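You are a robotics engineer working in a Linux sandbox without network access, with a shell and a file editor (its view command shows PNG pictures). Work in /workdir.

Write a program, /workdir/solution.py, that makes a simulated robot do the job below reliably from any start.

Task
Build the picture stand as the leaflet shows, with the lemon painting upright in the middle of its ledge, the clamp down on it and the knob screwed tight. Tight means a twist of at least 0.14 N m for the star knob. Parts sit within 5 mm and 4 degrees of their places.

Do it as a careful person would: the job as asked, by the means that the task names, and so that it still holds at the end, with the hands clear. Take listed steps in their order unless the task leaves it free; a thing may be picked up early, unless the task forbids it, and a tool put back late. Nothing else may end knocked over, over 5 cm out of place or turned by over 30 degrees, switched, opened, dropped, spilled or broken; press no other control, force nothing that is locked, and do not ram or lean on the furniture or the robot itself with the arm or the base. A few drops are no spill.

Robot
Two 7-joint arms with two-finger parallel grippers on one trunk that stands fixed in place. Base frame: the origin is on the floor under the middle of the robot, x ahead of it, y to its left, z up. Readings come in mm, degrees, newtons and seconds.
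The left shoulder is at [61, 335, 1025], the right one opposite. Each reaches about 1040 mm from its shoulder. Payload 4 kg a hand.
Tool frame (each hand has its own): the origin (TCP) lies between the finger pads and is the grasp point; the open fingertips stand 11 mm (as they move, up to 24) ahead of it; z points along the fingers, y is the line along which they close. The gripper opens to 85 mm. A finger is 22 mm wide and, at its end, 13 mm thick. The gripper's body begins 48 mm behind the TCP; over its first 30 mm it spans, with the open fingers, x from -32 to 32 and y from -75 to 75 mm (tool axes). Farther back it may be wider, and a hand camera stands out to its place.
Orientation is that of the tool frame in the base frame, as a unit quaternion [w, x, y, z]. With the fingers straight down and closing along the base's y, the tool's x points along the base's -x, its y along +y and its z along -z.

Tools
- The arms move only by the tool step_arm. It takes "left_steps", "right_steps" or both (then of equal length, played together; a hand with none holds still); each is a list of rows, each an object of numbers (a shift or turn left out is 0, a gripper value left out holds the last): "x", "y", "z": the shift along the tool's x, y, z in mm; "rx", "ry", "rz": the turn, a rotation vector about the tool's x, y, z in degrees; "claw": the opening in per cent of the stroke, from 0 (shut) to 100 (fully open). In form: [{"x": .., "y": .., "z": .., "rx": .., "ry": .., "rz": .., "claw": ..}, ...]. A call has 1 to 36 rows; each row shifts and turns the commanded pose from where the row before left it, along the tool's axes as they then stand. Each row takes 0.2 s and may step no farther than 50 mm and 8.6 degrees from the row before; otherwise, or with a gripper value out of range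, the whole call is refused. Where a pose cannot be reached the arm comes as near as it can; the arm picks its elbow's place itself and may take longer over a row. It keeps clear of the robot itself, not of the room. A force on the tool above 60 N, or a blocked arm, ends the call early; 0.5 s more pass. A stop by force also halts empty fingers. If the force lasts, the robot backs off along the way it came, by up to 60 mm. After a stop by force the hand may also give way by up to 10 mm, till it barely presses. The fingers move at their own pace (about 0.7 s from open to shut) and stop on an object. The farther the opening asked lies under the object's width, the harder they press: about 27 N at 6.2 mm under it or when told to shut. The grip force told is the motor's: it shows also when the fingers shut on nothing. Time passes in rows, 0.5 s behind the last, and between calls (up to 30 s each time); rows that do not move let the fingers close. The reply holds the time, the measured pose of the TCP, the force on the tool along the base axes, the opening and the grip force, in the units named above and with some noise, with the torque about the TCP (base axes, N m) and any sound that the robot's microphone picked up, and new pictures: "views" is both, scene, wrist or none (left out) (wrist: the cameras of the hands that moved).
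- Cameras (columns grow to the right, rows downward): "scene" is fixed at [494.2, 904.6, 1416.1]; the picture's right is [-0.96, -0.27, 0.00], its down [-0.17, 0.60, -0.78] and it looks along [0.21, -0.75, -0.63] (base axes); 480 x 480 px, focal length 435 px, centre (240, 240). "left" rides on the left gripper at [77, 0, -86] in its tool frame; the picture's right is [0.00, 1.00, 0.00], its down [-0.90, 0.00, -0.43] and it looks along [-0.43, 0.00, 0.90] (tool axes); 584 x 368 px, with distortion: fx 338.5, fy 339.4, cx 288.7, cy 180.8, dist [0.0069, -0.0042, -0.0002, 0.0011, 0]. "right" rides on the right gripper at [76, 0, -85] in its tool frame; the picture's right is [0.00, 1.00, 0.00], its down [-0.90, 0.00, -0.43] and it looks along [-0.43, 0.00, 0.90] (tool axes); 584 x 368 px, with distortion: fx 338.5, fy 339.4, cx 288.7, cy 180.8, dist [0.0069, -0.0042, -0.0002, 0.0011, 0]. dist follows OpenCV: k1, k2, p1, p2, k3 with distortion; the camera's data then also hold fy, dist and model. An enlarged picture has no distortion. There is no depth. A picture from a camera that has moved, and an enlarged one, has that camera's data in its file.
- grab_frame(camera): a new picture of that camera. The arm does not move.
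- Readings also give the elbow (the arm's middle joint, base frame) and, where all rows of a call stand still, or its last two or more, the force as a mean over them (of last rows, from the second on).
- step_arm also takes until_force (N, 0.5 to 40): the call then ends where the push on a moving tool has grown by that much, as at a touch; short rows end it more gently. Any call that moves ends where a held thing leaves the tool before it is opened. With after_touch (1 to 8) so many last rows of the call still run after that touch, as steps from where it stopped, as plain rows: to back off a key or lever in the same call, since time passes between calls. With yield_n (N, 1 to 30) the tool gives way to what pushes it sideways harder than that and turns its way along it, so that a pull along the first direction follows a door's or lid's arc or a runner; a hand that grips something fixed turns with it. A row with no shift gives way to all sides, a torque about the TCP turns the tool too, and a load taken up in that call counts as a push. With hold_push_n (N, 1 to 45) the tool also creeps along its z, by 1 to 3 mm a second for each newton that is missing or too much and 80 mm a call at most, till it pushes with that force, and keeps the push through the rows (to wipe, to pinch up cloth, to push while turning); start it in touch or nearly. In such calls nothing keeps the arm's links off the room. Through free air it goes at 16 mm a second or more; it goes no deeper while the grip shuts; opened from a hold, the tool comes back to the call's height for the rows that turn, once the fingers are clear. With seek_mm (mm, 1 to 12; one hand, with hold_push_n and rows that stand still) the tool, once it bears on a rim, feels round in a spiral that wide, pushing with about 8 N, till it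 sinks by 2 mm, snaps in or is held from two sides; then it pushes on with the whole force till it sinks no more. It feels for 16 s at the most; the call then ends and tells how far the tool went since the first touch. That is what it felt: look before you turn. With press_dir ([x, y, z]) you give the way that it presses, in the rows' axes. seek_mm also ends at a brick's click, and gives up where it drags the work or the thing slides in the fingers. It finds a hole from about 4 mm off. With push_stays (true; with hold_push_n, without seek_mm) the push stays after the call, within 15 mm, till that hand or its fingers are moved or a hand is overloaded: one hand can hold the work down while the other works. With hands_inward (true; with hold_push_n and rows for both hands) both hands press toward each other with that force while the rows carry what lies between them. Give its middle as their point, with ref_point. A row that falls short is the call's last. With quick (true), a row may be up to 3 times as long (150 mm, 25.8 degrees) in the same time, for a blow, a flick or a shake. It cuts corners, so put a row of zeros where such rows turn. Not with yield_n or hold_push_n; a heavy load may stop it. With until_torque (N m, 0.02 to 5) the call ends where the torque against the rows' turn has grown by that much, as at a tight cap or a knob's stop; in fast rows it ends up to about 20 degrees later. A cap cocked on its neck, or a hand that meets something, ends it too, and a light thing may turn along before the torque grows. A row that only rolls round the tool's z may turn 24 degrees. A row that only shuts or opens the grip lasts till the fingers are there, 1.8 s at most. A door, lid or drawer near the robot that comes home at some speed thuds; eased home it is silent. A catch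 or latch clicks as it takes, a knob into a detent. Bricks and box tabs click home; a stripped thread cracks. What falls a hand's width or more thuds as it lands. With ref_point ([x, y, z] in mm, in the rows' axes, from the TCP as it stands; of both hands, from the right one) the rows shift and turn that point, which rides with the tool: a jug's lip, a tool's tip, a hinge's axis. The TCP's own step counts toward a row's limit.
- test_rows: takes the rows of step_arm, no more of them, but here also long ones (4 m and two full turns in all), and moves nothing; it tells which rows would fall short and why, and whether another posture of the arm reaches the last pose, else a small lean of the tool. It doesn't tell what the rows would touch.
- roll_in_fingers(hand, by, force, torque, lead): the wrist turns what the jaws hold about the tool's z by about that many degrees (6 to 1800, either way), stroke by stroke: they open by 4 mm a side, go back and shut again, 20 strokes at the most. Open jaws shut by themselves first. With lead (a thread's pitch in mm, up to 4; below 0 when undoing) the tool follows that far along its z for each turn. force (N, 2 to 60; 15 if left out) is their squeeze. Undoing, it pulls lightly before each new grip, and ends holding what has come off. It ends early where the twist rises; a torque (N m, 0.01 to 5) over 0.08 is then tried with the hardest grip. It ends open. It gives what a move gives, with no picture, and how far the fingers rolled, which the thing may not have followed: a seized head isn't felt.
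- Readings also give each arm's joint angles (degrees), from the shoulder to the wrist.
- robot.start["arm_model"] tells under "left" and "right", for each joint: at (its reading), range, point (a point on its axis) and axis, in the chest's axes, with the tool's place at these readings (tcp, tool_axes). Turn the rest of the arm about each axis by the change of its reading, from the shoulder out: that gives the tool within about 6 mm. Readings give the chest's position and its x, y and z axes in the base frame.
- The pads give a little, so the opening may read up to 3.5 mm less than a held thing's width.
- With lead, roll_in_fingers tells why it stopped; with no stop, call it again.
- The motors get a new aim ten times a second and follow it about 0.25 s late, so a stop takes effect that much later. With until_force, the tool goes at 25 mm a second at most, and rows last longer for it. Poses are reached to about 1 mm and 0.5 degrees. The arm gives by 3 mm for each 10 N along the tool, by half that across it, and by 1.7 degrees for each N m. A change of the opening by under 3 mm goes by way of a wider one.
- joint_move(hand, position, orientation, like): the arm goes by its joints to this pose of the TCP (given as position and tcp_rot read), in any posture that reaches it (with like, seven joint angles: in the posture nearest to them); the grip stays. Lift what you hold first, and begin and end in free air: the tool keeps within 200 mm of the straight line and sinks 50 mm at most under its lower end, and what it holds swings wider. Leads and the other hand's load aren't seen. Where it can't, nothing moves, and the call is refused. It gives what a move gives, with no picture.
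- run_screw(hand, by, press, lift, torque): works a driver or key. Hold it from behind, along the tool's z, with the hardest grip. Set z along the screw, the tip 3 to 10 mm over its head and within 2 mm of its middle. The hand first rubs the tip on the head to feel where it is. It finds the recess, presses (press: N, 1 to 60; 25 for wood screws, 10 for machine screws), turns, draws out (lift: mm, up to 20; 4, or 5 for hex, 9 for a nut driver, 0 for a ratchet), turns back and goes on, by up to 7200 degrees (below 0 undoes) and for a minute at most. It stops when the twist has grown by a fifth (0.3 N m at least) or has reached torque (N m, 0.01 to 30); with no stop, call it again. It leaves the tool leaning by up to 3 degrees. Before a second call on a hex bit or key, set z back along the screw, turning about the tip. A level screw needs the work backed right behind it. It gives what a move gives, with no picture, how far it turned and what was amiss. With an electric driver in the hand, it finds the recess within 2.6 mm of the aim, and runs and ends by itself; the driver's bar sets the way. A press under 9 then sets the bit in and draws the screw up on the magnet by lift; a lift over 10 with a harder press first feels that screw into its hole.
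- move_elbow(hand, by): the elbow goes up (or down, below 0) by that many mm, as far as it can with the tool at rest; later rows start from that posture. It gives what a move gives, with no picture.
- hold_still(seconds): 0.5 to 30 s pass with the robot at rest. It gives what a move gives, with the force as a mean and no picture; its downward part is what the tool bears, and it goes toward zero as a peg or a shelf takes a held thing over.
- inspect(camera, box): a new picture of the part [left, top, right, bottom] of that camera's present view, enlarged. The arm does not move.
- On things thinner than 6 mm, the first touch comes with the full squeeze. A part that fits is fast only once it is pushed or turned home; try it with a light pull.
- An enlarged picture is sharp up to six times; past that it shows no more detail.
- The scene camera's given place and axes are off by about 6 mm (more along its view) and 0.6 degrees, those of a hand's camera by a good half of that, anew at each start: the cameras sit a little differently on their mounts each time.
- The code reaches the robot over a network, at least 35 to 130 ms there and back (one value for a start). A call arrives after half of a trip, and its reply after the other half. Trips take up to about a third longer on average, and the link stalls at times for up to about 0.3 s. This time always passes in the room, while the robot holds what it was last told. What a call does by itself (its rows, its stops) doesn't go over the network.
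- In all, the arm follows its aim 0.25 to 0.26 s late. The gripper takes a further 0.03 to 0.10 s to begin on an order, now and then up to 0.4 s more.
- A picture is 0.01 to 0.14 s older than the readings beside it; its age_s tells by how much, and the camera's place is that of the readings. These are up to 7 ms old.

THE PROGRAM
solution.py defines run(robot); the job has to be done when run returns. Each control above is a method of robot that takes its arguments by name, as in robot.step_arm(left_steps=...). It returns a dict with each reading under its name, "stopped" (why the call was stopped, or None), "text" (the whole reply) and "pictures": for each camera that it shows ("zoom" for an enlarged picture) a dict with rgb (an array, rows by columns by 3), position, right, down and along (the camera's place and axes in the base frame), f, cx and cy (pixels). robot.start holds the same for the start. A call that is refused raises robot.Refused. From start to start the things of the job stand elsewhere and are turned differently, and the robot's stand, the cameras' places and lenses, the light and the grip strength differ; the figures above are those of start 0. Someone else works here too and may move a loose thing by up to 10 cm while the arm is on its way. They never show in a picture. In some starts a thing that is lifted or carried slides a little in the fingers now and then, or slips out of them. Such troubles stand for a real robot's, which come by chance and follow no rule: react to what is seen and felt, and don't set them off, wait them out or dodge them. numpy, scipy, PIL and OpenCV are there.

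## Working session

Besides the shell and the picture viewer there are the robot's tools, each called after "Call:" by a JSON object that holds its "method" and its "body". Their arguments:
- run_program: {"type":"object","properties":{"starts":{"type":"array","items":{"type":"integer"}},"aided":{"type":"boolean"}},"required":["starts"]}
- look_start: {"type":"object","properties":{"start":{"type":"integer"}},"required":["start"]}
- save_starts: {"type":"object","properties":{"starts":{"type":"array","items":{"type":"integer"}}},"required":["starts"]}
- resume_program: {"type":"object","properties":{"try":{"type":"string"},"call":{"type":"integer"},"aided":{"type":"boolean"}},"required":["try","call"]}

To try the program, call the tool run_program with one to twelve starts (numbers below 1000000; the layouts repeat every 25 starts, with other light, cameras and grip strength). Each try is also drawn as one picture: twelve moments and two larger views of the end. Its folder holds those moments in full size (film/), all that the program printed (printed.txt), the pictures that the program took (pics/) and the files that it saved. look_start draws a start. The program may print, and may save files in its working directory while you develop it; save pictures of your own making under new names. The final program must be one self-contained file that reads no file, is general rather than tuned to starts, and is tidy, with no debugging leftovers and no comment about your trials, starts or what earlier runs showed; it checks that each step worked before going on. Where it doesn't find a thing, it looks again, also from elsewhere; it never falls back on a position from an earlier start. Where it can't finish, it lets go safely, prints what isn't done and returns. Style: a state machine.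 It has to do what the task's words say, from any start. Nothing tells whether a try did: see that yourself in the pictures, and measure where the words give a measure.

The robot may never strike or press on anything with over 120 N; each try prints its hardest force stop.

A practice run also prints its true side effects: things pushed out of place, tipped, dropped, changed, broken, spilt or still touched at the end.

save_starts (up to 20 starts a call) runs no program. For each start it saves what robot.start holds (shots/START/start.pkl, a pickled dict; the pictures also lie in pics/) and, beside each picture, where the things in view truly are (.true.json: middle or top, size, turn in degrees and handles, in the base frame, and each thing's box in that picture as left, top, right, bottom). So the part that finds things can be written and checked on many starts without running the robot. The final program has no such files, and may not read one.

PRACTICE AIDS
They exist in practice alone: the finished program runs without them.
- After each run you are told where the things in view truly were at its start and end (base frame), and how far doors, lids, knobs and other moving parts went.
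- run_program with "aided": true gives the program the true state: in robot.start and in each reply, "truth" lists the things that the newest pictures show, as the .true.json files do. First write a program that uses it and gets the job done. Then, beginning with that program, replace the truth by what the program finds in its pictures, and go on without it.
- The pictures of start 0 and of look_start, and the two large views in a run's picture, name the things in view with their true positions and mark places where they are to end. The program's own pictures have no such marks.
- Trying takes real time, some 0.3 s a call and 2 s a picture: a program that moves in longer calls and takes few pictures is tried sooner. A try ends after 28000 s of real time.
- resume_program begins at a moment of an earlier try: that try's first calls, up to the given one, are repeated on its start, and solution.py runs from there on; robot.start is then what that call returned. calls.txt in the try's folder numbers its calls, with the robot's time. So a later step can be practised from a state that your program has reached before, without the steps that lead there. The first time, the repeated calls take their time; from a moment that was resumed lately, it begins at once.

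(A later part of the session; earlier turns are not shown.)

```bash
cd /workdir/dev; cat l_*.py
```

```text
# ----------------------------------------------------------- grasp planning

HOVER = 70.0
LIFT = 70.0
SLACK = 14.0
SITES = ((630.0, -90.0), (612.0, -90.0), (625.0, -83.0), (645.0, -87.0), (618.0, -97.0))


def raised(T, height):
    T = T.copy()
    T[..., 2, 3] += height
    return T


def stations(*poses, spacing=35.0):
    """Poses along straight lines through the given ones."""
    out = [poses[0]]
    for a, b in zip(poses, poses[1:]):
        n = int(np.ceil(difference(a, b)[0] / spacing + 1e-6))
        out += [between(a, b, (k + 1) / n) for k in range(n)]
    return out


def taking(pose, grasps):
    """Tool paths that come along the fingers to a part and, in their last two steps, lift it."""
    tool = pose @ grasps
    return np.stack([tool @ shift(z=-HOVER), tool @ shift(z=-HOVER / 2), tool,
                     raised(tool, LIFT / 2), raised(tool, LIFT)], 1)


def tipped(painting, angle):
    """The painting's pose when its rest is tipped over one edge of its foot."""
    foot = shift(0.0, -35.0 * np.sign(angle), 0.0) @ inv(IN_REST)
    return painting @ foot @ turn(EX, angle) @ inv(foot)


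def dragged(painting, angle, goal, last):
    """The painting's poses as it slides in its tipped rest to the goal and is raised to the last angle."""
    return [tipped(between(painting, goal, t), angle + share * (last - angle))
            for t, share in ((0.0, 0.0), (0.35, 0.0), (0.7, 0.0), (1.0, 0.0), (1.0, 0.5), (1.0, 1.0))]


def tipping(painting, angle, grasps):
    """Tool poses that reach slantwise over the painting's top and tip it nearly in line with the fingers."""
    side = np.sign(angle)
    top = shift(0.0, 8.6 * side, 160.0)

    def astride(share):
        slant = top @ turn(EX, (1.0 - share) * (angle + 8.0 * side)) @ inv(top)
        return (tipped(painting, share * angle) @ slant
                @ shift(0.0, -14.0 * side * (1.0 - share), -8.0 * (1.0 - share ** 3)) @ grasps)

    return [astride(0.0) @ shift(z=-back) for back in (55.0, 30.0)] + [astride(s) for s in (0.0, 0.4, 0.75)]


def drawing(painting, angle, goal, last, grasps):
    """Tool paths that tip the painting, slide it to the goal and let it stand up again."""
    return np.stack(tipping(painting, angle, grasps) + [T @ grasps for T in dragged(painting, angle, goal, last)]
                    + tipping(goal, last, grasps)[::-1], 1)


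def pushing(rest, goal, pushers):
    """Tool paths that come down before the rest, push it to the goal and draw back."""
    before = rest @ shift(y=-8.0 * np.sign(rest[0, 1])) @ pushers
    way = [between(rest, goal, t) for t in (0.0, 0.35, 0.7, 1.0)]
    coming = np.stack([before @ shift(z=-back) for back in (HOVER, HOVER / 2, 0.0)], 1)
    return np.concatenate([coming, putting(way, pushers)], 1)


def putting(way, grasps):
    """Tool paths that carry a part along its way and, in their last two steps, draw back."""
    tool = way[-1] @ grasps
    return np.stack([T @ grasps for T in way] + [tool @ shift(z=-25.0), tool @ shift(z=-60.0)], 1)


def in_its_rest(part, pose):
    return part.name == "painting" and pose[2, 2] > 0.99 and abs((pose @ inv(IN_REST))[2, 3] - TABLE_HEIGHT) < 3.0


def reach_costs(kin, paths):
    """What the arm's stretch along each tool path costs; infinite beyond its reach."""
    wrist = paths[..., :3, 3] - kin.hand * paths[..., :3, 2]
    stretch = np.linalg.norm(wrist - kin.shoulder, axis=-1) / (kin.upper + kin.fore)
    most, least = stretch.max(-1), stretch.min(-1)
    return np.where((most < 0.988) & (least > 0.38),
                    250.0 * np.maximum(most - 0.92, 0.0) + 150.0 * np.maximum(0.5 - least, 0.0), np.inf)


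def working_hand(width, opening):
    return Boxes.join([finger_boxes(opening), finger_boxes(width), PALM.grown(2.0), WRIST.grown(2.0)])


def height_over_table(hand, T):
    extent = np.abs(T[:, 2, :3]) @ hand.half.T + hand.radius
    return (T[:, 2, :3] @ hand.centre.T - extent).min(1) + T[:, 2, 3] - TABLE_HEIGHT


class Choices:
    """The free tool paths for some grasps of one grip, in any of several manners."""

    def __init__(self, space, poses, width, manners, grasps, opening):
        self.space = space
        self.paths = np.concatenate([make(poses[grasps]) for make, _ in manners])
        self.grasp = np.tile(grasps, len(manners))
        self.manner = np.repeat(np.arange(len(manners)), len(grasps))
        self.cost = np.array([cost for _, cost in manners])[self.manner] + reach_costs(space.kin, self.paths)
        self.keep(np.isfinite(self.cost))
        hand, room = working_hand(width, opening), np.full(len(self.cost), 8.0)
        for k in np.roll(np.arange(self.paths.shape[1]), 3):
            above = height_over_table(hand, self.paths[:, k]) > 1.8
            self.keep(above)
            room = np.minimum(room[above], gap(hand.at(self.paths[:, k]), space.above_table, 8.0))
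            self.keep(room > 2.0)
            room = room[room > 2.0]
        self.cost += 4.0 * (8.0 - room)

    def keep(self, which):
        self.paths, self.grasp, self.manner, self.cost = (
            v[which] for v in (self.paths, self.grasp, self.manner, self.cost))

    def least_costs(self, count):
        least = np.full(count, np.inf)
        np.minimum.at(least, self.grasp, self.cost)
        return least

    def tracks(self, grasps, onward=None):
        """For each grasp that the arm can follow: (cost, row, joint track), close to the onward tracks."""
        rows = [np.flatnonzero(self.grasp == g) for g in grasps]
        rows = np.array([r for group in rows for r in group[np.argsort(self.cost[group])[:3]]], int)
        near = np.array([onward[g][2][0] for g in self.grasp[rows]]) if onward else None
        best = {}
        for i, cost, track in self.space.tracks(self.paths[rows], near):
            grasp, cost = self.grasp[rows[i]], cost + self.cost[rows[i]]
            if cost < best.get(grasp, (np.inf,))[0]:
                best[grasp] = cost, rows[i], track
        return best


@dataclass
class Plan:
    """How an arm takes a part and where it puts it; the purpose is to lay, fit, draw or push it."""

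    cost: float
    arm: Arm
    part: Part
    width: float
    opening: float
    grasp: np.ndarray
    take_path: np.ndarray
    take_track: np.ndarray
    way: list
    put_track: np.ndarray
    purpose: str = "lay"

    @property
    def fits(self):
        return self.purpose == "fit"


def plan_move(arm, space, part, pose, ways, slack=SLACK, bias=None, limit=np.inf):
    """The cheapest plan to take the part at the pose and carry it along one of the ways, each with a cost."""
    best = None
    for grip in part.grips:
        costs = grip.cost if bias is None else grip.cost + bias(grip)
        opening = min(85.0, grip.width + slack)
        take = Choices(space, grip.poses, grip.width, [(partial(taking, pose), 0.0)],
                       np.flatnonzero(costs < limit), opening)
        lower = costs + take.least_costs(len(costs))
        put = Choices(space, grip.poses, grip.width, [(partial(putting, way), cost) for way, cost in ways],
                      np.flatnonzero(lower < limit), min(85.0, grip.width + SLACK))
        lower += put.least_costs(len(costs))
        order = np.argsort(lower)[:400]
        for batch in np.split(order, np.arange(16, len(order), 16)):
            batch = batch[lower[batch] + 6.0 < limit]
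            if not len(batch):
                break
            puts = put.tracks(batch)
            for g, (cost, row, track) in take.tracks(puts, puts).items():
                cost += costs[g] + puts[g][0]
                if cost < limit:
                    limit = cost
                    best = Plan(cost, arm, part, grip.width, opening, grip.poses[g], take.paths[row], track,
                                ways[put.manner[puts[g][1]]][0], puts[g][2])
    return best


def way_in(part, beam, twin):
    """The poses through which a part goes from free air to its seat."""
    seat = beam @ part.seat
    if part.name == "painting":
        return stations(seat @ shift(0, -30, 40), seat @ shift(0, -4, 30), seat)
    return [T @ twin for T in stations(seat @ shift(z=part.entry + 32.0), seat)]


def way_down(pose):
    return stations(raised(pose, LIFT - 1.0), pose)


def along_the_stud(grip):
    """Bars all grasps of the knob but those that it can be turned in."""
    return np.where(grip.poses[:, 2, 2] < -0.99, 0.0, np.inf)


class Planner:
    """Chooses the stand's site and the moves that bring each part to it."""

    def __init__(self, cell):
        self.cell, self.parts, self.room = cell, cell.parts, cell.room

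    def move(self, part, pose, ways, bias=None):
        """The best plan of either arm, or None."""
        obstacles, best, rest = self.cell.obstacles(part), None, self.parts["rest"]
        if in_its_rest(part, pose):
            obstacles = Boxes.join([self.cell.obstacles(part, rest), rest.shape.boxes.at(pose @ inv(IN_REST))])
        arms = sorted(self.cell.arms, key=lambda arm: np.linalg.norm(arm.kin.shoulder - pose[:3, 3]))
        for slack in (SLACK, SLACK / 2):
            for arm in arms:
                best = plan_move(arm, Space(arm.kin, obstacles, TRUNK), part, pose, ways, slack, bias,
                                 best.cost if best else 220.0) or best
            if best:
                break
        return best

    def stroke(self, purpose, part, poses, costs, width, opening, manners, goal):
        """The best plan of either arm for one unbroken tool path, or None."""
        best = None
        for arm in self.cell.arms:
            choices = Choices(Space(arm.kin, self.cell.obstacles(part), TRUNK), poses, width, manners,
                              np.flatnonzero(np.isfinite(costs)), opening)
            choices.keep(gap(hand_boxes(opening).at(choices.paths[:, 2]), part.boxes()) > 2.0)
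            lower = costs + choices.least_costs(len(costs))
            order = np.argsort(lower)[:min(96, np.isfinite(lower).sum())]
            for batch in np.split(order, np.arange(16, len(order), 16)):
                if not len(batch) or (best and lower[batch[0]] > best.cost):
                    break
                for g, (cost, row, track) in choices.tracks(batch).items():
                    if best is None or cost + costs[g] < best.cost:
                        best = Plan(cost + costs[g], arm, part, width, opening, poses[g], choices.paths[row],
                                    track, [goal], track, purpose)
        return best

    def can_take(self, part):
        return self.move(part, part.pose, [(way_down(part.pose), 0.0)]) is not None

    def ways_in(self, part):
        beam = self.parts["base"].pose @ BEAM
        return [(way_in(part, beam, twin), 0.0) for twin in part.twins]

    def fitting(self, part, pose):
        """A plan that takes the part at the pose straight to its seat, or None."""
        plan = self.move(part, pose, self.ways_in(part), along_the_stud if part.name == "knob" else None)
        if plan:
            plan.purpose = "fit"
        return plan

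    def onward(self, plan, ways):
        """Plans the rest of a move anew for the part as it now sits in the fingers; tells whether it could."""
        arm, grasp = plan.arm, inv(plan.part.hold)
        space, found = Space(arm.kin, self.cell.obstacles(), TRUNK), []
        for way, cost in ways:
            put = Choices(space, grasp[None], plan.width, [(partial(putting, way), cost)], [0], plan.width + SLACK)
            found += [(total, way, track) for total, _, track in put.tracks([0], {0: (0, 0, [arm.joints])}).values()]
        if found:
            plan.grasp, (_, plan.way, plan.put_track) = grasp, min(found, key=lambda f: f[0])
        return bool(found)

    @contextmanager
    def imagining(self, site, part):
        """The table as it will be when the part's turn comes, with the stand at the site."""
        poses = {name: other.pose for name, other in self.parts.items()}
        self.parts["base"].pose = site
        for name in ORDER[:ORDER.index(part.name)]:
            if not self.parts[name].fitted:
                self.parts[name].pose = site @ BEAM @ self.parts[name].seat
        try:
            yield
        finally:
            for name, pose in poses.items():
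                self.parts[name].pose = pose

    def room_at(self, part, poses, things):
        """The room around the part at each pose; none where it would reach over the table's edge."""
        boxes = part.shape.boxes.at(poses)
        nearest = (boxes.centre[..., 0] - (np.abs(boxes.axes[..., 0, :]) * boxes.half).sum(-1)).min(1)
        return np.minimum(gap(boxes, things, 60.0), 3.0 * (nearest - self.room.front))

    def standing(self, *without):
        """The obstacles over the table's top."""
        obstacles = self.cell.obstacles(*without)
        return obstacles.some(obstacles.centre[:, 2] > TABLE_HEIGHT)

    def can_drag(self, painting, angle, goal):
        rest = self.parts["rest"]
        both = Boxes.join([painting.shape.boxes, rest.shape.boxes.at(inv(IN_REST))])
        both = both.at(np.array(dragged(painting.pose, angle, goal, 0.0)))
        return gap(both, self.standing(painting, rest)).min() > 6.0

    def nearer_places(self, painting):
        """Places to slide the painting to in its rest; those that leave the rest in order come first."""
        home, found = painting.pose @ inv(self.cell.drawn), []
        for x, y, yaw in itertools.product((0, -20, -34, -42, -70, -100), (0, 24, -24), range(-52, 53, 13)):
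            pose = moved(home @ turn(EZ, yaw), (x, y, 0.0))
            if not close_to(pose, painting.pose, 8.0, 4.0) and self.can_drag(painting, 0.0, pose):
                cost = 0.4 * np.hypot(x, y) + 0.2 * abs(y) + 0.8 * abs(yaw)
                found.append((pose, cost + 150.0 * (not close_to(pose, home, 42.5, 26.5))))
        return sorted(found, key=lambda spot: spot[1])

    def drawing_near(self, painting, site):
        """A plan that slides the painting in its rest to where it can be lifted out upright and fitted."""
        grip, side = painting.grips[0], np.sign(painting.pose[0, 1])
        costs = np.where((grip.poses[:, 2, 3] > 140.0) & (grip.poses[:, 2, 2] < -0.45), grip.cost, np.inf)
        spots = self.good_spots(painting, site, self.nearer_places(painting))
        while some := sorted(itertools.islice(spots, 5), key=lambda spot: spot[1]):
            for goal, _ in some:
                manners = [(partial(drawing, painting.pose, side * angle, goal, side * last), angle + 0.6 * last)
                           for angle in (0, 10, 18, 25, 31, 37) if self.can_drag(painting, side * angle, goal)
                           for last in {0, angle // 2, angle}]
                plan = self.stroke("draw", painting, grip.poses, costs, grip.width, grip.width + 40.0, manners, goal)
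                if plan:
                    return plan
        return None

    def pushing_back(self, rest):
        """A plan that pushes the empty rest toward its place with shut fingers, off its middle to turn it."""
        side, back = np.sign(rest.pose[0, 1]), inv(self.cell.drawn)
        yaw = 0.7 * heading(back)
        advance = max(0.7 * side * back[1, 3], 70.0 * abs(np.radians(yaw)))
        touch = np.array([np.clip(5.0 * side * yaw, -48.0, 48.0), -35.0 * side, 0.0])
        ends, pushers = [(x, y, fingertip(0.0)) for x in (-11, 11) for y in (-13, 13)], []
        for pitch, slant, roll in itertools.product((50, 65, 80), (0, 25, -25, 50, -50), (0, 90, 180, 270)):
            T = turn(EZ, 90.0 * side + slant) @ turn(EY, 90.0 + pitch) @ turn(EZ, roll)
            tips = apply(T, ends)
            foremost = tips[np.argmax(side * tips[:, 1])]
            pushers.append(moved(T, touch - (*foremost[:2], tips[:, 2].min() - 4.0)))
        goal = rest.pose @ shift(y=side * advance) @ turn(EZ, yaw)
        return self.stroke("push", rest, np.array(pushers), np.zeros(len(pushers)), 0.0, 0.0,
                           [(partial(pushing, rest.pose, goal), 0.0)], goal)

    def spots(self, part, site, rests):
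        """Free places to lay the part down, as (pose, cost), the handiest first."""
        if in_its_rest(part, part.pose):
            return self.nearer_places(part)
        things = Boxes.join([self.standing(part), self.parts["base"].shape.boxes.at(site).grown(20.0)])
        xy = np.mgrid[self.room.front + 40.0:800.0:30.0, self.room.wall + 120.0:640.0:35.0].reshape(2, -1).T
        found = []
        for rest, yaw in itertools.product(rests, np.arange(0.0, 180.0 if part.name == "rail" else 360.0, 30.0)):
            poses = np.tile(frame((0, 0, self.room.table), rot(EZ, yaw)) @ rest, (len(xy), 1, 1))
            poses[:, :2, 3] += xy
            room = self.room_at(part, poses, things)
            for side in (1.0, -1.0):
                cost = np.hypot(0.2 * (xy[:, 0] - 610.0), 0.08 * (xy[:, 1] - site[1, 3] - side * 300.0))
                cost = np.where((room > 24.0) & (side * (xy[:, 1] - site[1, 3]) > 0), cost + 0.6 * (60.0 - room), np.inf)
                if np.isfinite(cost.min()):
                    found.append((poses[cost.argmin()], cost.min()))
        return sorted(found, key=lambda spot: spot[1])

    def good_spots(self, part, site, spots):
        """Those of the spots from which the part can be fitted, with the cost of that added."""
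        for pose, cost in spots:
            with self.imagining(site, part):
                plan = self.fitting(part, pose)
            if plan:
                yield pose, cost + plan.cost

    def relay(self, part, site):
        """A plan that lays the part down where it can be fitted from, or else one move nearer to that."""
        def to(spots, pose):
            return self.move(part, pose, [(way_down(T), 0.5 * cost) for T, cost in spots]) if spots else None

        if in_its_rest(part, part.pose):
            return self.drawing_near(part, site)
        good = list(self.good_spots(part, site, self.spots(part, site, part.layings[:1])))
        plan = to(good, part.pose)
        if plan or not self.can_take(part):
            return plan
        for spot in self.spots(part, site, part.layings):
            leg = to([spot], part.pose)
            if leg and (any(self.good_spots(part, site, [spot])) or to(good, spot[0])):
                return leg
            plan = plan or leg
        return plan

    def sites(self):
        """Places for the stand, facing the robot, as (pose, cost, parts in the way)."""
        base, ys = self.parts["base"], np.arange(self.room.wall + 440.0, 170.0, 4.0)
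        loose = [self.parts[name] for name in ORDER if name != "painting"]
        kept = self.cell.things(base, *loose)
        if abs(wrap(heading(base.pose) + 90.0)) < 15.0 and 590.0 < base.pose[0, 3] < 670.0:
            yield base.pose, 0.0, []
        for x, yaw in SITES:
            poses = np.array([frame((max(x, self.room.front + 90.0), y, self.room.table), rot(EZ, yaw)) for y in ys])
            boxes = base.shape.boxes.at(poses)
            rooms = np.array([gap(boxes, part.boxes(), 35.0) for part in loose])
            cost = 0.1 * np.abs(ys - 30.0) + np.where(rooms < 7.0, 150.0, 0.05 * (35.0 - rooms) ** 2).sum(0)
            best = np.where(gap(boxes, kept) > 20.0, cost, 1e4).argmin()
            yield poses[best], 60.0 + cost[best], [part for part, room in zip(loose, rooms[:, best]) if room < 7.0]

    def choose_site(self):
        """The best site, and the parts that have to be laid elsewhere before the stand is built there."""
        base, best = self.parts["base"], (np.inf, None, None)
        for site, cost, awkward in self.sites():
            if site is not base.pose and not self.move(base, base.pose, [(way_down(site), 0.0)]):
                cost += 500.0
            for part in (self.parts[name] for name in ORDER):
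                if cost >= best[0]:
                    break
                with self.imagining(site, part):
                    plan = part not in awkward and self.fitting(part, part.pose)
                    if not (plan or part in awkward or part.name == "painting" or self.can_take(part)):
                        awkward.append(part)
                    spots = [] if plan else self.spots(part, site, part.layings[:1])
                cost += plan.cost if plan else 120.0 + next(self.good_spots(part, site, spots), (None, 2000.0))[1]
                cost += 1000.0 * (part in awkward and not self.can_take(part))
            print("site", site[:2, 3].round(), round(heading(site)), round(cost), [p.name for p in awkward])  # DEV
            if cost < best[0]:
                best = cost, site, awkward
        return best[1:]
```

```bash
cd /workdir/dev; cat m_*.py n_*.py
```

```text
# ------------------------------------------------------ watching the work

FOUND = 0.38
FINDING_ORDER = ("base", "painting", "ledge", "mast", "rail", "right post", "left post", "clamp", "knob", "block")
PLAY = (0.4, 0.6, 0.4, 0.7, 0.5, 0.7)
UNSURE = (3.0, 3.0, 5.0, 2.0, 2.0, 2.0)


def telling(shape, T=np.eye(4)):
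    """From 0 to 1 for each axis: how well a turn about it shows in the shape at the pose T."""
    extent = np.ptp(apply(T, shape.boxes.corners()), axis=0)
    return np.minimum((extent @ extent - extent ** 2) / 170.0 ** 2, 1.0)


def in_fingers(part, tool):
    """The freedom of a held part: it slides and turns between the pads, and hardly otherwise."""
    about_x, _, about_z = 0.3 * telling(part.shape, part.hold)
    return Freedom(tool, (4.0, 0.12, 4.0, about_x, 4.0, about_z))


def in_stand(part, spread):
    return Freedom(part.pose, np.r_[np.ones(3), telling(part.shape) ** 0.75] * spread)


def borne_out(body):
    return body.seen > 25.0 and body.support > 0.42 and body.weakest > 0.25


class Eyes:
    """Finds the parts and measures where they are."""

    def __init__(self, cell):
        self.cell, self.parts, self.room = cell, cell.parts, cell.room

    def free_arms(self):
        return [arm for arm in self.cell.arms if not arm.load]

    def survey(self, variety=0.0):
        pictures = []
        for arm in self.free_arms()[::-1]:
            self.cell.park(self.cell.rig.other(arm))
            pictures += self.cell.survey(arm, variety)
        return pictures

    def learn_room(self, pictures):
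        self.room.table = calibrate(self.cell.arms, pictures)
        for arm in self.cell.arms:
            arm.table_colour = table_colour([p for p in pictures if p.arm is arm], self.room.table)
        survey_room(self.room, pictures)

    def missing(self):
        return [self.parts[name] for name in FINDING_ORDER if self.parts[name].pose is None]

    def find(self, pictures, centre=None):
        """Looks in the pictures for the missing parts, on the whole table or round the centre."""
        low, high = np.array([self.room.front - 10.0, self.room.wall]), np.array([1100.0, self.room.wall + 1260.0])
        if centre is not None:
            centre = np.clip(centre[:2], low, high)
            low, high = np.maximum(low, centre - 260.0), np.minimum(high, centre + 260.0)
        grid, overheads = Grid(low[0], high[0], low[1], high[1], 2.5), {}
        adrift = self.stand() if self.parts["base"].pose is None else []
        hiders = self.cell.things(*adrift)
        for part in self.missing():
            if part.material not in overheads:
                overheads[part.material] = Overhead(pictures, grid, part.material, hiders)
            quality, pose = locate(part, pictures, overheads[part.material], part.rests[:1 + 9 * part.upset],
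                                   self.cell.things(*adrift), self.room.table)
            if quality > FOUND:
                part.pose = pose
                if in_its_rest(part, pose):
                    self.parts["rest"].pose = pose @ inv(IN_REST)
                if part.name == "base":
                    for member in self.stand()[1:]:
                        member.pose = pose @ BEAM @ member.seat

    def look_about(self, centre):
        """Pictures of a place on the table from above and from two sides."""
        arm = min(self.free_arms(), key=lambda arm: np.linalg.norm(arm.kin.shoulder - centre))
        self.cell.park(self.cell.rig.other(arm))
        target, pictures = np.r_[centre[:2], self.room.table], []
        for azimuth, elevation in ((0.0, 80.0), (50.0, 62.0), (-50.0, 62.0)):
            offsets = list(itertools.product((0.0, 70.0, 140.0), (0.0, -20.0, 20.0), (0.0, -10.0, -20.0, -30.0)))
            poses = [views(target, 400.0 + d, azimuth + a, elevation + e, np.arange(0.0, 360.0, 45.0))
                     for d, a, e in offsets]
            costs = np.repeat(np.abs(offsets) @ (0.3, 1.0, 2.0), 8)
            if self.cell.go_to_any(arm, np.concatenate(poses), costs):
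                pictures.append(self.cell.picture(arm))
        return pictures

    def confirm(self, part, pictures, enough=25.0):
        """Refits a part that lies on the table; false if enough of it should show but it isn't there."""
        body = refit(part, part.pose, pictures, self.cell.things(part))
        dev_confirm(self, part, body, pictures)  # DEV
        if borne_out(body):
            part.pose = body.pose
        return borne_out(body) or body.seen < enough

    def review(self, pictures):
        """Notes which of the loose parts in view are no longer at their places."""
        for part in self.parts.values():
            loose = part.pose is not None and part.hold is None and not part.fitted and part.name in FINDING_ORDER
            if loose and not self.confirm(part, pictures, 4.0 * part.shape.size):
                self.cell.lose(part)

    def stand(self):
        return [self.parts["base"]] + [self.parts[name] for name in ORDER if self.parts[name].fitted]

    def measure(self, pictures, arm=None, fresh=()):
        """Refits the stand and what the arm holds. Returns each part's body; fresh parts were just let go."""
        base, *members = self.stand()
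        slide = on_table(base.shape, base.pose)
        bodies = {base: Body(base.shape, base.pose, slide)}
        for part in members:
            bodies[part] = Body(part.shape, part.pose, slide, in_stand(part, UNSURE if part in fresh else PLAY))
        if arm:
            tool = next((p.tool for p in pictures if p.arm is arm), arm.pose)
            bodies[arm.load] = Body(arm.load.shape, tool @ self.rough_hold(arm, tool, pictures),
                                    in_fingers(arm.load, tool))
        fit_bodies(list(bodies.values()), pictures, self.cell.things(*bodies), 5.0)
        dev_measure(self, bodies, pictures, arm)  # DEV
        if sum(bodies[part].seen * (bodies[part].support - 0.35) for part in self.stand()) < 20.0:
            raise StandMoved("the stand is not where it was")
        for part in self.stand():
            part.pose = bodies[part].pose
        if arm:
            if not borne_out(bodies[arm.load]):
                raise BadHold(f"cannot make out how the {arm.load.name} sits in the fingers")
            arm.load.hold = inv(tool) @ bodies[arm.load].pose
        return bodies

    def rough_hold(self, arm, tool, pictures):
        """How the held part sits in the fingers, even if it has slid far."""
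        part, things, best = arm.load, self.cell.things(), None
        slides = sorted(itertools.product((0.0, -10.0, 10.0), (0.0, -10.0, 10.0), (0, -7, 7, -14, 14, -24, 24)),
                        key=np.linalg.norm)
        for x, z, angle in slides:
            body = Body(part.shape, tool @ shift(x, 0.0, z) @ turn(EY, angle) @ part.hold, in_fingers(part, tool))
            fit_bodies([body], pictures, things, 8.0)
            if best is None or body.support + body.weakest > best.support + best.weakest + 0.05:
                best = body
            if borne_out(best) and best.support + best.weakest > 1.1:
                break
        return inv(tool) @ best.pose

    def watch(self, arm, points, across, keep_clear=None, distances=(260.0, 340.0, 430.0)):
        """Takes the arm's camera to where it sees the points, looking as nearly as it can along a line."""
        middle = (points.min(0) + points.max(0)) / 2
        size = np.linalg.norm(points - middle, axis=1).max()
        hiders = Boxes.join([self.cell.things()] + ([] if keep_clear is None else [keep_clear]))
        rolls, poses, costs = np.arange(0.0, 360.0, 45.0), [], []
        for azimuth, elevation in itertools.product(np.arange(-180.0, 180.0, 15.0), (10.0, 25.0, 40.0, 55.0, 70.0)):
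            direction = rot(EZ, azimuth) @ rot(EY, elevation) @ EX
            covered = hidden(middle - 330.0 * direction, points - 4.0 * direction, hiders, 1.0).mean()
            for distance in distances:
                poses.append(views(middle, distance, azimuth, elevation, rolls))
                costs.append(np.full(len(rolls), 200.0 * covered + 90.0 * (1.0 - abs(direction @ across))
                                     + 0.1 * distance + 300.0 * max(0.0, size / distance - 0.45)))
        return self.cell.go_to_any(arm, np.concatenate(poses), np.concatenate(costs), keep_clear)


# ------------------------------------------------------------ handling parts

NUDGES = ((0, 0, 0), (0, 0, 0), (0, -1.5, 0), (0, 1.5, 0), (1.5, 0, 0), (-1.5, 0, 0), (0, 0, 1.0), (0, 0, -1.0))
ON_THE_MAST = ("ledge", "rail", "clamp")
TENON_TOP = 18.0
ROLLING_HAND = Boxes.of([(-60, 60, -60, 60, -160, -100)], 45.0)
THREAD = 10.3
TORQUE = 0.35
FINGERS_OFF_CLAMP = 27.5


class Hands:
    """Takes parts, lays them down and fits them."""

    def __init__(self, cell, eyes):
        self.cell, self.eyes, self.parts = cell, eyes, cell.parts

    def make_way(self, arm, track):
        """Parks the other arm if it stands near the track."""
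        other, sweep = self.cell.rig.other(arm), swept(arm, track)
        if gap(other.boxes().at(np.eye(4)[None]), sweep, 60.0)[0] < 60.0:
            self.cell.park(other, sweep)

    def check_grip(self, plan):
        if not plan.width - 4.5 < plan.arm.opening < plan.width + 4.5:
            raise BadHold(f"the fingers stand at {plan.arm.opening:.0f} mm on the {plan.part.name}")

    def approach(self, plan):
        """Brings the open fingers round the part; returns the rest of the tool's path."""
        arm, part, planned = plan.arm, plan.part, plan.part.pose
        self.make_way(arm, plan.take_track)
        self.cell.travel(arm, plan.take_track[0])
        arm.grip(plan.opening)
        arm.way_out = [arm.pose]
        for k in (1, 2):
            self.still_there(part, arm)
            path = part.pose @ inv(planned) @ plan.take_path
            if arm.line(path[k], pace=4.0, rest=2, until_force=6.0):
                self.cell.lose(part)
                raise Trouble(f"the fingers met something on their way to the {part.name}")
        self.still_there(part, arm)
        path = part.pose @ inv(planned) @ plan.take_path[2:]
        if difference(arm.pose, path[0])[0] > 0.8:
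            arm.line(path[0], pace=2.0, until_force=6.0)
        return path[1:]

    def still_there(self, part, arm):
        if not self.eyes.confirm(part, [self.cell.picture(arm)]):
            self.cell.lose(part)
            raise Trouble(f"the {part.name} is no longer where it was")

    def take(self, plan):
        arm, part = plan.arm, plan.part
        path = self.approach(plan)
        arm.grip(0.0)
        self.check_grip(plan)
        arm.load, part.hold, arm.way_out = part, inv(plan.grasp), list(path)
        if arm.line(path[0], pace=4.0, until_force=16.0) or arm.line(path[1], pace=8.0):
            raise Trouble(f"the {part.name} did not come up")
        arm.way_out = []
        self.check_grip(plan)

    def draw_near(self, plan):
        """Slides the painting in its rest to where it can be lifted out upright."""
        arm, painting, rest = plan.arm, plan.part, self.parts["rest"]
        planned = painting.pose
        path = self.approach(plan)
        before, goal = painting.pose, painting.pose @ inv(planned) @ plan.way[-1]

        def go(poses, opening):
            stopped = arm.line(*poses, pace=3.0, until_force=10.0)
            arm.way_out = [arm.pose @ shift(z=-55.0)]
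            if stopped:
                self.cell.lose(painting)
                raise Trouble("the painting's rest does not slide")
            arm.grip(opening)

        go(path[:1], plan.width + 26.0)
        go(path[1:2], plan.width + 13.0)
        go(path[2:3], 0.0)
        self.check_grip(plan)
        go(raised(path[3:8], 0.7), plan.width + 13.0)
        go(path[8:9], plan.width + 26.0)
        go(path[9:10], plan.opening)
        arm.line(*path[10:], pace=4.0, until_force=8.0)
        arm.way_out, painting.pose, rest.pose = [], goal, goal @ inv(IN_REST)
        self.cell.drawn = self.cell.drawn @ inv(before) @ goal
        self.still_there(painting, arm)
        rest.pose = painting.pose @ inv(IN_REST)

    def push_back(self, plan):
        """Pushes the empty rest toward its place and looks where it has got to."""
        arm, rest, path = plan.arm, plan.part, plan.take_path
        self.make_way(arm, plan.take_track)
        self.cell.travel(arm, plan.take_track[0])
        arm.grip(0.0)
        stopped = arm.line(path[2], pace=4.0, until_force=5.0) or arm.line(*path[3:-2], pace=2.5, until_force=8.0)
        arm.line(arm.pose @ shift(z=-60.0), pace=8.0)
        arm.grip(60.0)
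        pictures, step = [self.cell.picture(arm)], inv(rest.pose) @ plan.way[-1]
        guesses = [rest.pose @ shift(y=a * step[1, 3]) @ turn(EZ, b * heading(step))
                   for a, b in itertools.product((0.0, 0.4, 0.7, 1.0, 1.3), (0.0, 0.5, 0.8, 1.1, 1.4, 1.7))]
        body = max((refit(rest, T, pictures, self.cell.things(rest), 9.0) for T in guesses),
                   key=lambda body: body.support + body.weakest)
        dev_confirm(self.eyes, rest, body, pictures)  # DEV
        pose = body.pose if borne_out(body) else plan.way[-1]
        self.cell.drawn, rest.pose = self.cell.drawn @ inv(rest.pose) @ pose, pose
        if stopped:
            raise Trouble("the painting's rest cannot be pushed back")

    def let_go(self, plan):
        """Opens the fingers and draws them back."""
        arm, part = plan.arm, plan.part
        part.pose, part.hold, arm.load = arm.pose @ part.hold, None, None
        arm.way_out = [arm.pose @ shift(z=-60.0)]
        arm.grip(plan.width + SLACK)
        if arm.line(arm.pose @ shift(z=-25.0), pace=4.0, until_force=6.0) or arm.line(*arm.way_out, pace=10.0):
            raise Trouble(f"the fingers caught on something when leaving the {part.name}")
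        arm.way_out = []

    def back_out(self, plan):
        """After a trouble: notes a part that has left the fingers, and takes the hand into free air."""
        arm, part = plan.arm, plan.part
        arm.wait(1.0)
        if arm.load and arm.opening < plan.width - 4.5:
            part.pose, arm.load = arm.pose @ part.hold, None
            self.cell.lose(part, upset=True)
            arm.way_out = [arm.pose @ shift(z=-60.0)] if arm.way_out else []
        if arm.way_out and not arm.load and arm.opening < plan.opening - 3.0:
            arm.grip(plan.opening)
        way, arm.way_out, arm.aim = arm.way_out, [], arm.pose
        if way:
            arm.line(*way, pace=4.0, until_force=15.0)

    def sights(self, plan):
        """The points that the other hand's camera should have in view while the part is put in place."""
        part = plan.part
        if not plan.fits:
            return np.concatenate([part.shape.boxes.at(T).corners() for T in (plan.way[0], plan.way[-1])])
        sides = np.array(list(itertools.product((-1, 1), (-1, 1), (0, 1)))) * (32.0, 22.0, 25.0)
        return np.concatenate([apply(self.aim_of(part, h), sides) for h in (2.0, part.entry + 8.0)]
                              + [self.joint_points(part, part.entry / 2)])

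    def bring(self, plan):
        """Brings the held part to the start of its way, with the other hand's camera watching."""
        arm, eye = plan.arm, self.cell.rig.other(plan.arm)
        tool, sweep = plan.way[-1] @ plan.grasp, swept(arm, plan.put_track, plan.width + SLACK)
        across = tool[:3, 1]
        if plan.fits and plan.part.name == "knob":
            across, sweep = self.parts["base"].pose[:3, 0], Boxes.join([sweep, ROLLING_HAND.at(tool)])
        watch = partial(self.eyes.watch, eye, self.sights(plan), across, sweep)
        watching = watch() and eye.pose[:3, 3].tolist()
        if not watching:
            self.make_way(arm, plan.put_track)
        elif plan.fits:
            self.eyes.measure([self.cell.picture(eye)])
        self.cell.travel(arm, plan.put_track[0])
        self.check_grip(plan)
        if not watching or np.linalg.norm(eye.pose[:3, 3] - watching) > 20.0:
            watch()

    def set_down(self, plan):
        arm, part, place = plan.arm, plan.part, plan.way[-1]
        part.hold = self.eyes.rough_hold(arm, arm.pose, [self.cell.picture(a) for a in self.cell.arms])
        self.check_slide(plan)
        tool, arm.way_out = place @ inv(part.hold), [arm.pose]
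        arm.settle(raised(tool, LIFT - 5.0))
        stopped = arm.line(raised(tool, 6.0), pace=4.0, until_force=5.0)
        if stopped or not arm.line(raised(tool, -5.0), pace=1.0, until_force=3.0):
            raise Trouble(f"the {part.name} did not come down on the table")
        self.check_grip(plan)
        self.let_go(plan)
        part.pose = place
        if not self.eyes.confirm(part, [self.cell.picture(a) for a in self.cell.arms]):
            self.cell.lose(part, upset=True)

    def put_back(self, plan):
        """Lowers the part, however it sits in the fingers, where it was taken from."""
        arm = plan.arm
        self.make_way(arm, plan.take_track)
        self.cell.travel(arm, plan.take_track[-1])
        arm.way_out = [arm.pose]
        arm.line(raised(arm.pose, -LIFT - 12.0), pace=2.0, until_force=4.0)
        self.let_go(plan)
        self.cell.lose(plan.part, upset=True)

    def check_slide(self, plan):
        distance, angle = difference(inv(plan.part.hold), plan.grasp)
        if distance > 9.0 or angle > 7.0:
            raise Trouble(f"the {plan.part.name} has slid in the fingers")

    def aim_of(self, part, height):
        """The pose that the part should have at a height over its seat, on the stand as last measured."""
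        beam, parts = self.parts["base"].pose @ BEAM, self.parts
        if part.name == "knob":
            return parts["clamp"].pose @ INSERT @ shift(z=height)
        if part.name == "painting":
            ledge = frame(parts["ledge"].pose[:3, 3], beam[:3, :3])
            yaw = heading(inv(beam) @ parts["ledge"].pose)
            return ledge @ turn(EZ, yaw) @ part.seat @ shift(0.0, -np.interp(height, (12, 30), (0.4, 4.0)), height)
        if part.name not in ON_THE_MAST:
            return beam @ part.seat @ shift(z=height)
        mast = parts["mast"].pose @ shift(z=MORTISE)
        mast = mast @ turn(EZ, -heading(inv(beam) @ mast))
        if part.name == "ledge":
            mast = between(beam, mast, np.interp(height, (170.0, 230.0), (0.0, 1.0)))
        aim = mast @ part.seat @ shift(z=height)
        if part.name == "rail" and height < 40.0:
            right, left = (apply(inv(aim) @ parts[name].pose, 181.0 * EZ) for name in ("right post", "left post"))
            yaw = np.degrees(np.arctan2(*(right - left)[1::-1]))
            aim = aim @ shift(*(right + left)[:2] / 2) @ turn(EZ, yaw)
        return aim

    def joint_points(self, part, height):
        """Points round the joint that the part meets next, when it is at that height."""
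        wide = part.name == "painting" or (part.name in ("ledge", "rail") and height < part.entry)
        x = 112.0 if wide else 34.0
        return apply(self.aim_of(part, height), list(itertools.product((-x, x), (-22.0, 22.0), (-35.0, 30.0))))

    def height_of(self, arm):
        part = arm.load
        return (inv(self.aim_of(part, 0.0)) @ arm.pose @ part.hold)[2, 3]

    def look_at_joint(self, arm):
        eye = self.cell.rig.other(arm)
        points = self.joint_points(arm.load, self.height_of(arm))
        self.eyes.measure([self.cell.picture(arm), self.cell.picture(eye), self.cell.picture(eye, points)], arm)

    def relabel(self, plan):
        """Names the held part's sides so that it ends at its seat, not at a twin of it."""
        part, tool = plan.part, plan.way[-1] @ plan.grasp
        seat = self.parts["base"].pose @ BEAM @ part.seat
        twin = min(part.twins, key=lambda twin: difference(tool @ part.hold @ twin, seat)[1])
        part.hold, plan.grasp, plan.way = part.hold @ twin, inv(twin) @ plan.grasp, [T @ twin for T in plan.way]

    def insert(self, plan):
        """Lowers the held part to its seat, feeling and looking again wherever it is held up."""
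        arm, part = plan.arm, plan.part
        self.relabel(plan)
        self.look_at_joint(arm)
        self.check_slide(plan)
        height, misses = part.entry + 9.0, 0
        arm.way_out = [arm.pose]
        while misses < len(NUDGES):
            def tool(h):
                x, y, yaw = NUDGES[misses]
                return self.aim_of(part, h) @ shift(x, y) @ turn(EZ, yaw) @ inv(part.hold)

            if height > part.entry:
                arm.settle(tool(height))
            self.look_at_joint(arm)
            arm.way_out = [tool(part.entry + 9.0), tool(part.entry + 32.0)]
            arm.settle(tool(height))
            goal = TENON_TOP + 9.0 if part.name == "rail" and height > 40.0 else -4.0
            stopped = arm.line(*(tool(h) for h in np.linspace(height, goal, 7)[1:]), pace=1.8, until_force=7.0)
            self.check_grip(plan)
            print("    at", part.name, round(self.height_of(arm), 1), bool(stopped), arm.force)  # DEV
            if goal > 0.0 and not stopped:
                height = goal
                continue
            if self.height_of(arm) < 3.0:
                self.look_at_joint(arm)
                if self.height_of(arm) < 2.0:
                    return
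            misses += 1
            height = min(self.height_of(arm) + 9.0, part.entry + 9.0)
            arm.line(moved(arm.pose, (height - self.height_of(arm)) * self.aim_of(part, 0.0)[:3, 2]), pace=3.0)
        raise Trouble(f"the {part.name} does not go home")

    def on_axis(self, arm, height, roll=0.0):
        """The tool pose that holds the knob in line with the insert, rolled on from how it is now."""
        aim = self.aim_of(arm.load, height)
        return aim @ turn(EZ, heading(inv(aim) @ arm.pose @ arm.load.hold) - roll) @ inv(arm.load.hold)

    def start_thread(self, plan):
        """Sets the knob's stud into the insert and turns it till the thread holds it against a light pull."""
        arm = plan.arm
        self.look_at_joint(arm)
        self.check_slide(plan)
        arm.way_out = [arm.pose]
        for x, y, _ in NUDGES[:6]:
            arm.line(self.on_axis(arm, 14.0), pace=3.0, until_force=8.0)
            arm.line(*(self.on_axis(arm, 14.0, roll) for roll in np.linspace(0.0, -160.0 - arm.roll, 16)))
            arm.way_out = [arm.pose]
            for height in (8.0, 3.0):
                arm.settle(self.on_axis(arm, height), 0.6)
                self.look_at_joint(arm)
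            nudge = self.aim_of(arm.load, 0.0)[:3, :3] @ (0.6 * x, 0.6 * y, 0.0)
            arm.settle(moved(self.on_axis(arm, 2.5), nudge), 0.5)
            stopped = arm.line(moved(self.on_axis(arm, -4.0), nudge), pace=0.4, until_force=2.5)
            self.check_grip(plan)
            print("    touch", bool(stopped), round(self.height_of(arm), 1), arm.force)  # DEV
            if stopped and self.height_of(arm) > -2.5:
                continue
            for _ in range(2):
                arm.line(*(self.on_axis(arm, self.height_of(arm), roll) for roll in np.linspace(0.0, 160.0, 28)[1:]),
                         hold_push_n=3.0)
            print("    turned", round(self.height_of(arm), 1), arm.force)  # DEV
            held = arm.line(arm.pose @ shift(z=-5.0), pace=0.4, until_force=4.5)
            self.look_at_joint(arm)
            print("    pull", bool(held), round(self.height_of(arm), 1), arm.force)  # DEV
            if self.height_of(arm) < -3.5:
                return
        raise Trouble("the knob's thread does not take")

    def knob_height(self, arm):
        """Looks how far the stud's tip stands over the mouth of the insert."""
        knob, eye = self.parts["knob"], self.cell.rig.other(arm)
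        pictures = [self.cell.picture(arm), self.cell.picture(eye), self.cell.picture(eye, self.joint_points(knob, 0.0))]
        poses = [self.aim_of(knob, height) @ turn(EZ, roll) for height in (-6.0, -9.5) for roll in (0, 15, 30, 45)]
        bodies = [Body(knob.shape, T, Freedom(T, (1.5, 1.5, 3.0, 0.5, 0.5, 10.0))) for T in poses]
        for body in bodies:
            fit_bodies([body], pictures, self.cell.things(knob), 4.0)
        knob.pose = max(bodies, key=lambda body: body.support + body.weakest).pose
        if not borne_out(self.eyes.measure(pictures, fresh=[knob])[knob]):
            raise Trouble("the knob is not to be seen in the clamp")
        return (inv(self.aim_of(knob, 0.0)) @ knob.pose)[2, 3]

    def tighten(self, plan):
        """Rolls the knob on in the fingers till it bears on the mast with the torque asked."""
        arm, knob = plan.arm, plan.part
        knob.pose, knob.hold, knob.fitted, arm.load = arm.pose @ knob.hold, None, True, None
        arm.way_out = [arm.pose @ shift(z=-60.0)]
        arm.grip(plan.width + SLACK)
        self.knob_height(arm)
        for _ in range(8):
            axis = self.aim_of(knob, FINGERS_OFF_CLAMP + fingertip(plan.width))
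            star = apply(inv(axis) @ knob.pose, STAR[1] * EZ)
            arm.settle(tool_frame(apply(axis, star * (1, 1, 0)), -axis[:3, 2], arm.pose[:3, 1]))
            stopped = arm.rig.call("roll_in_fingers", hand=arm.name, by=900.0, force=15.0, torque=TORQUE, lead=0.1)
            arm.aim, arm.way_out = arm.pose, [arm.pose @ shift(z=-60.0)]
            height = self.knob_height(arm)
            print("    height", round(height, 2), stopped)  # DEV
            if stopped and "torque" in stopped and height < 1.0 - THREAD:
                arm.line(*arm.way_out, pace=4.0, until_force=6.0)
                arm.way_out = []
                return
        raise Trouble("the knob does not come tight")

    def seated(self, part):
        """Looks whether the part that was just let go sits at its place."""
        part.fitted = True
        body = self.eyes.measure([self.cell.picture(arm) for arm in self.cell.arms], fresh=[part])[part]
        distance, angle = difference(part.pose, self.parts["base"].pose @ BEAM @ part.seat)
        print("    seated", part.name, round(distance, 1), round(angle, 1))  # DEV
        return borne_out(body) and distance < 5.0 and angle < 4.0
```

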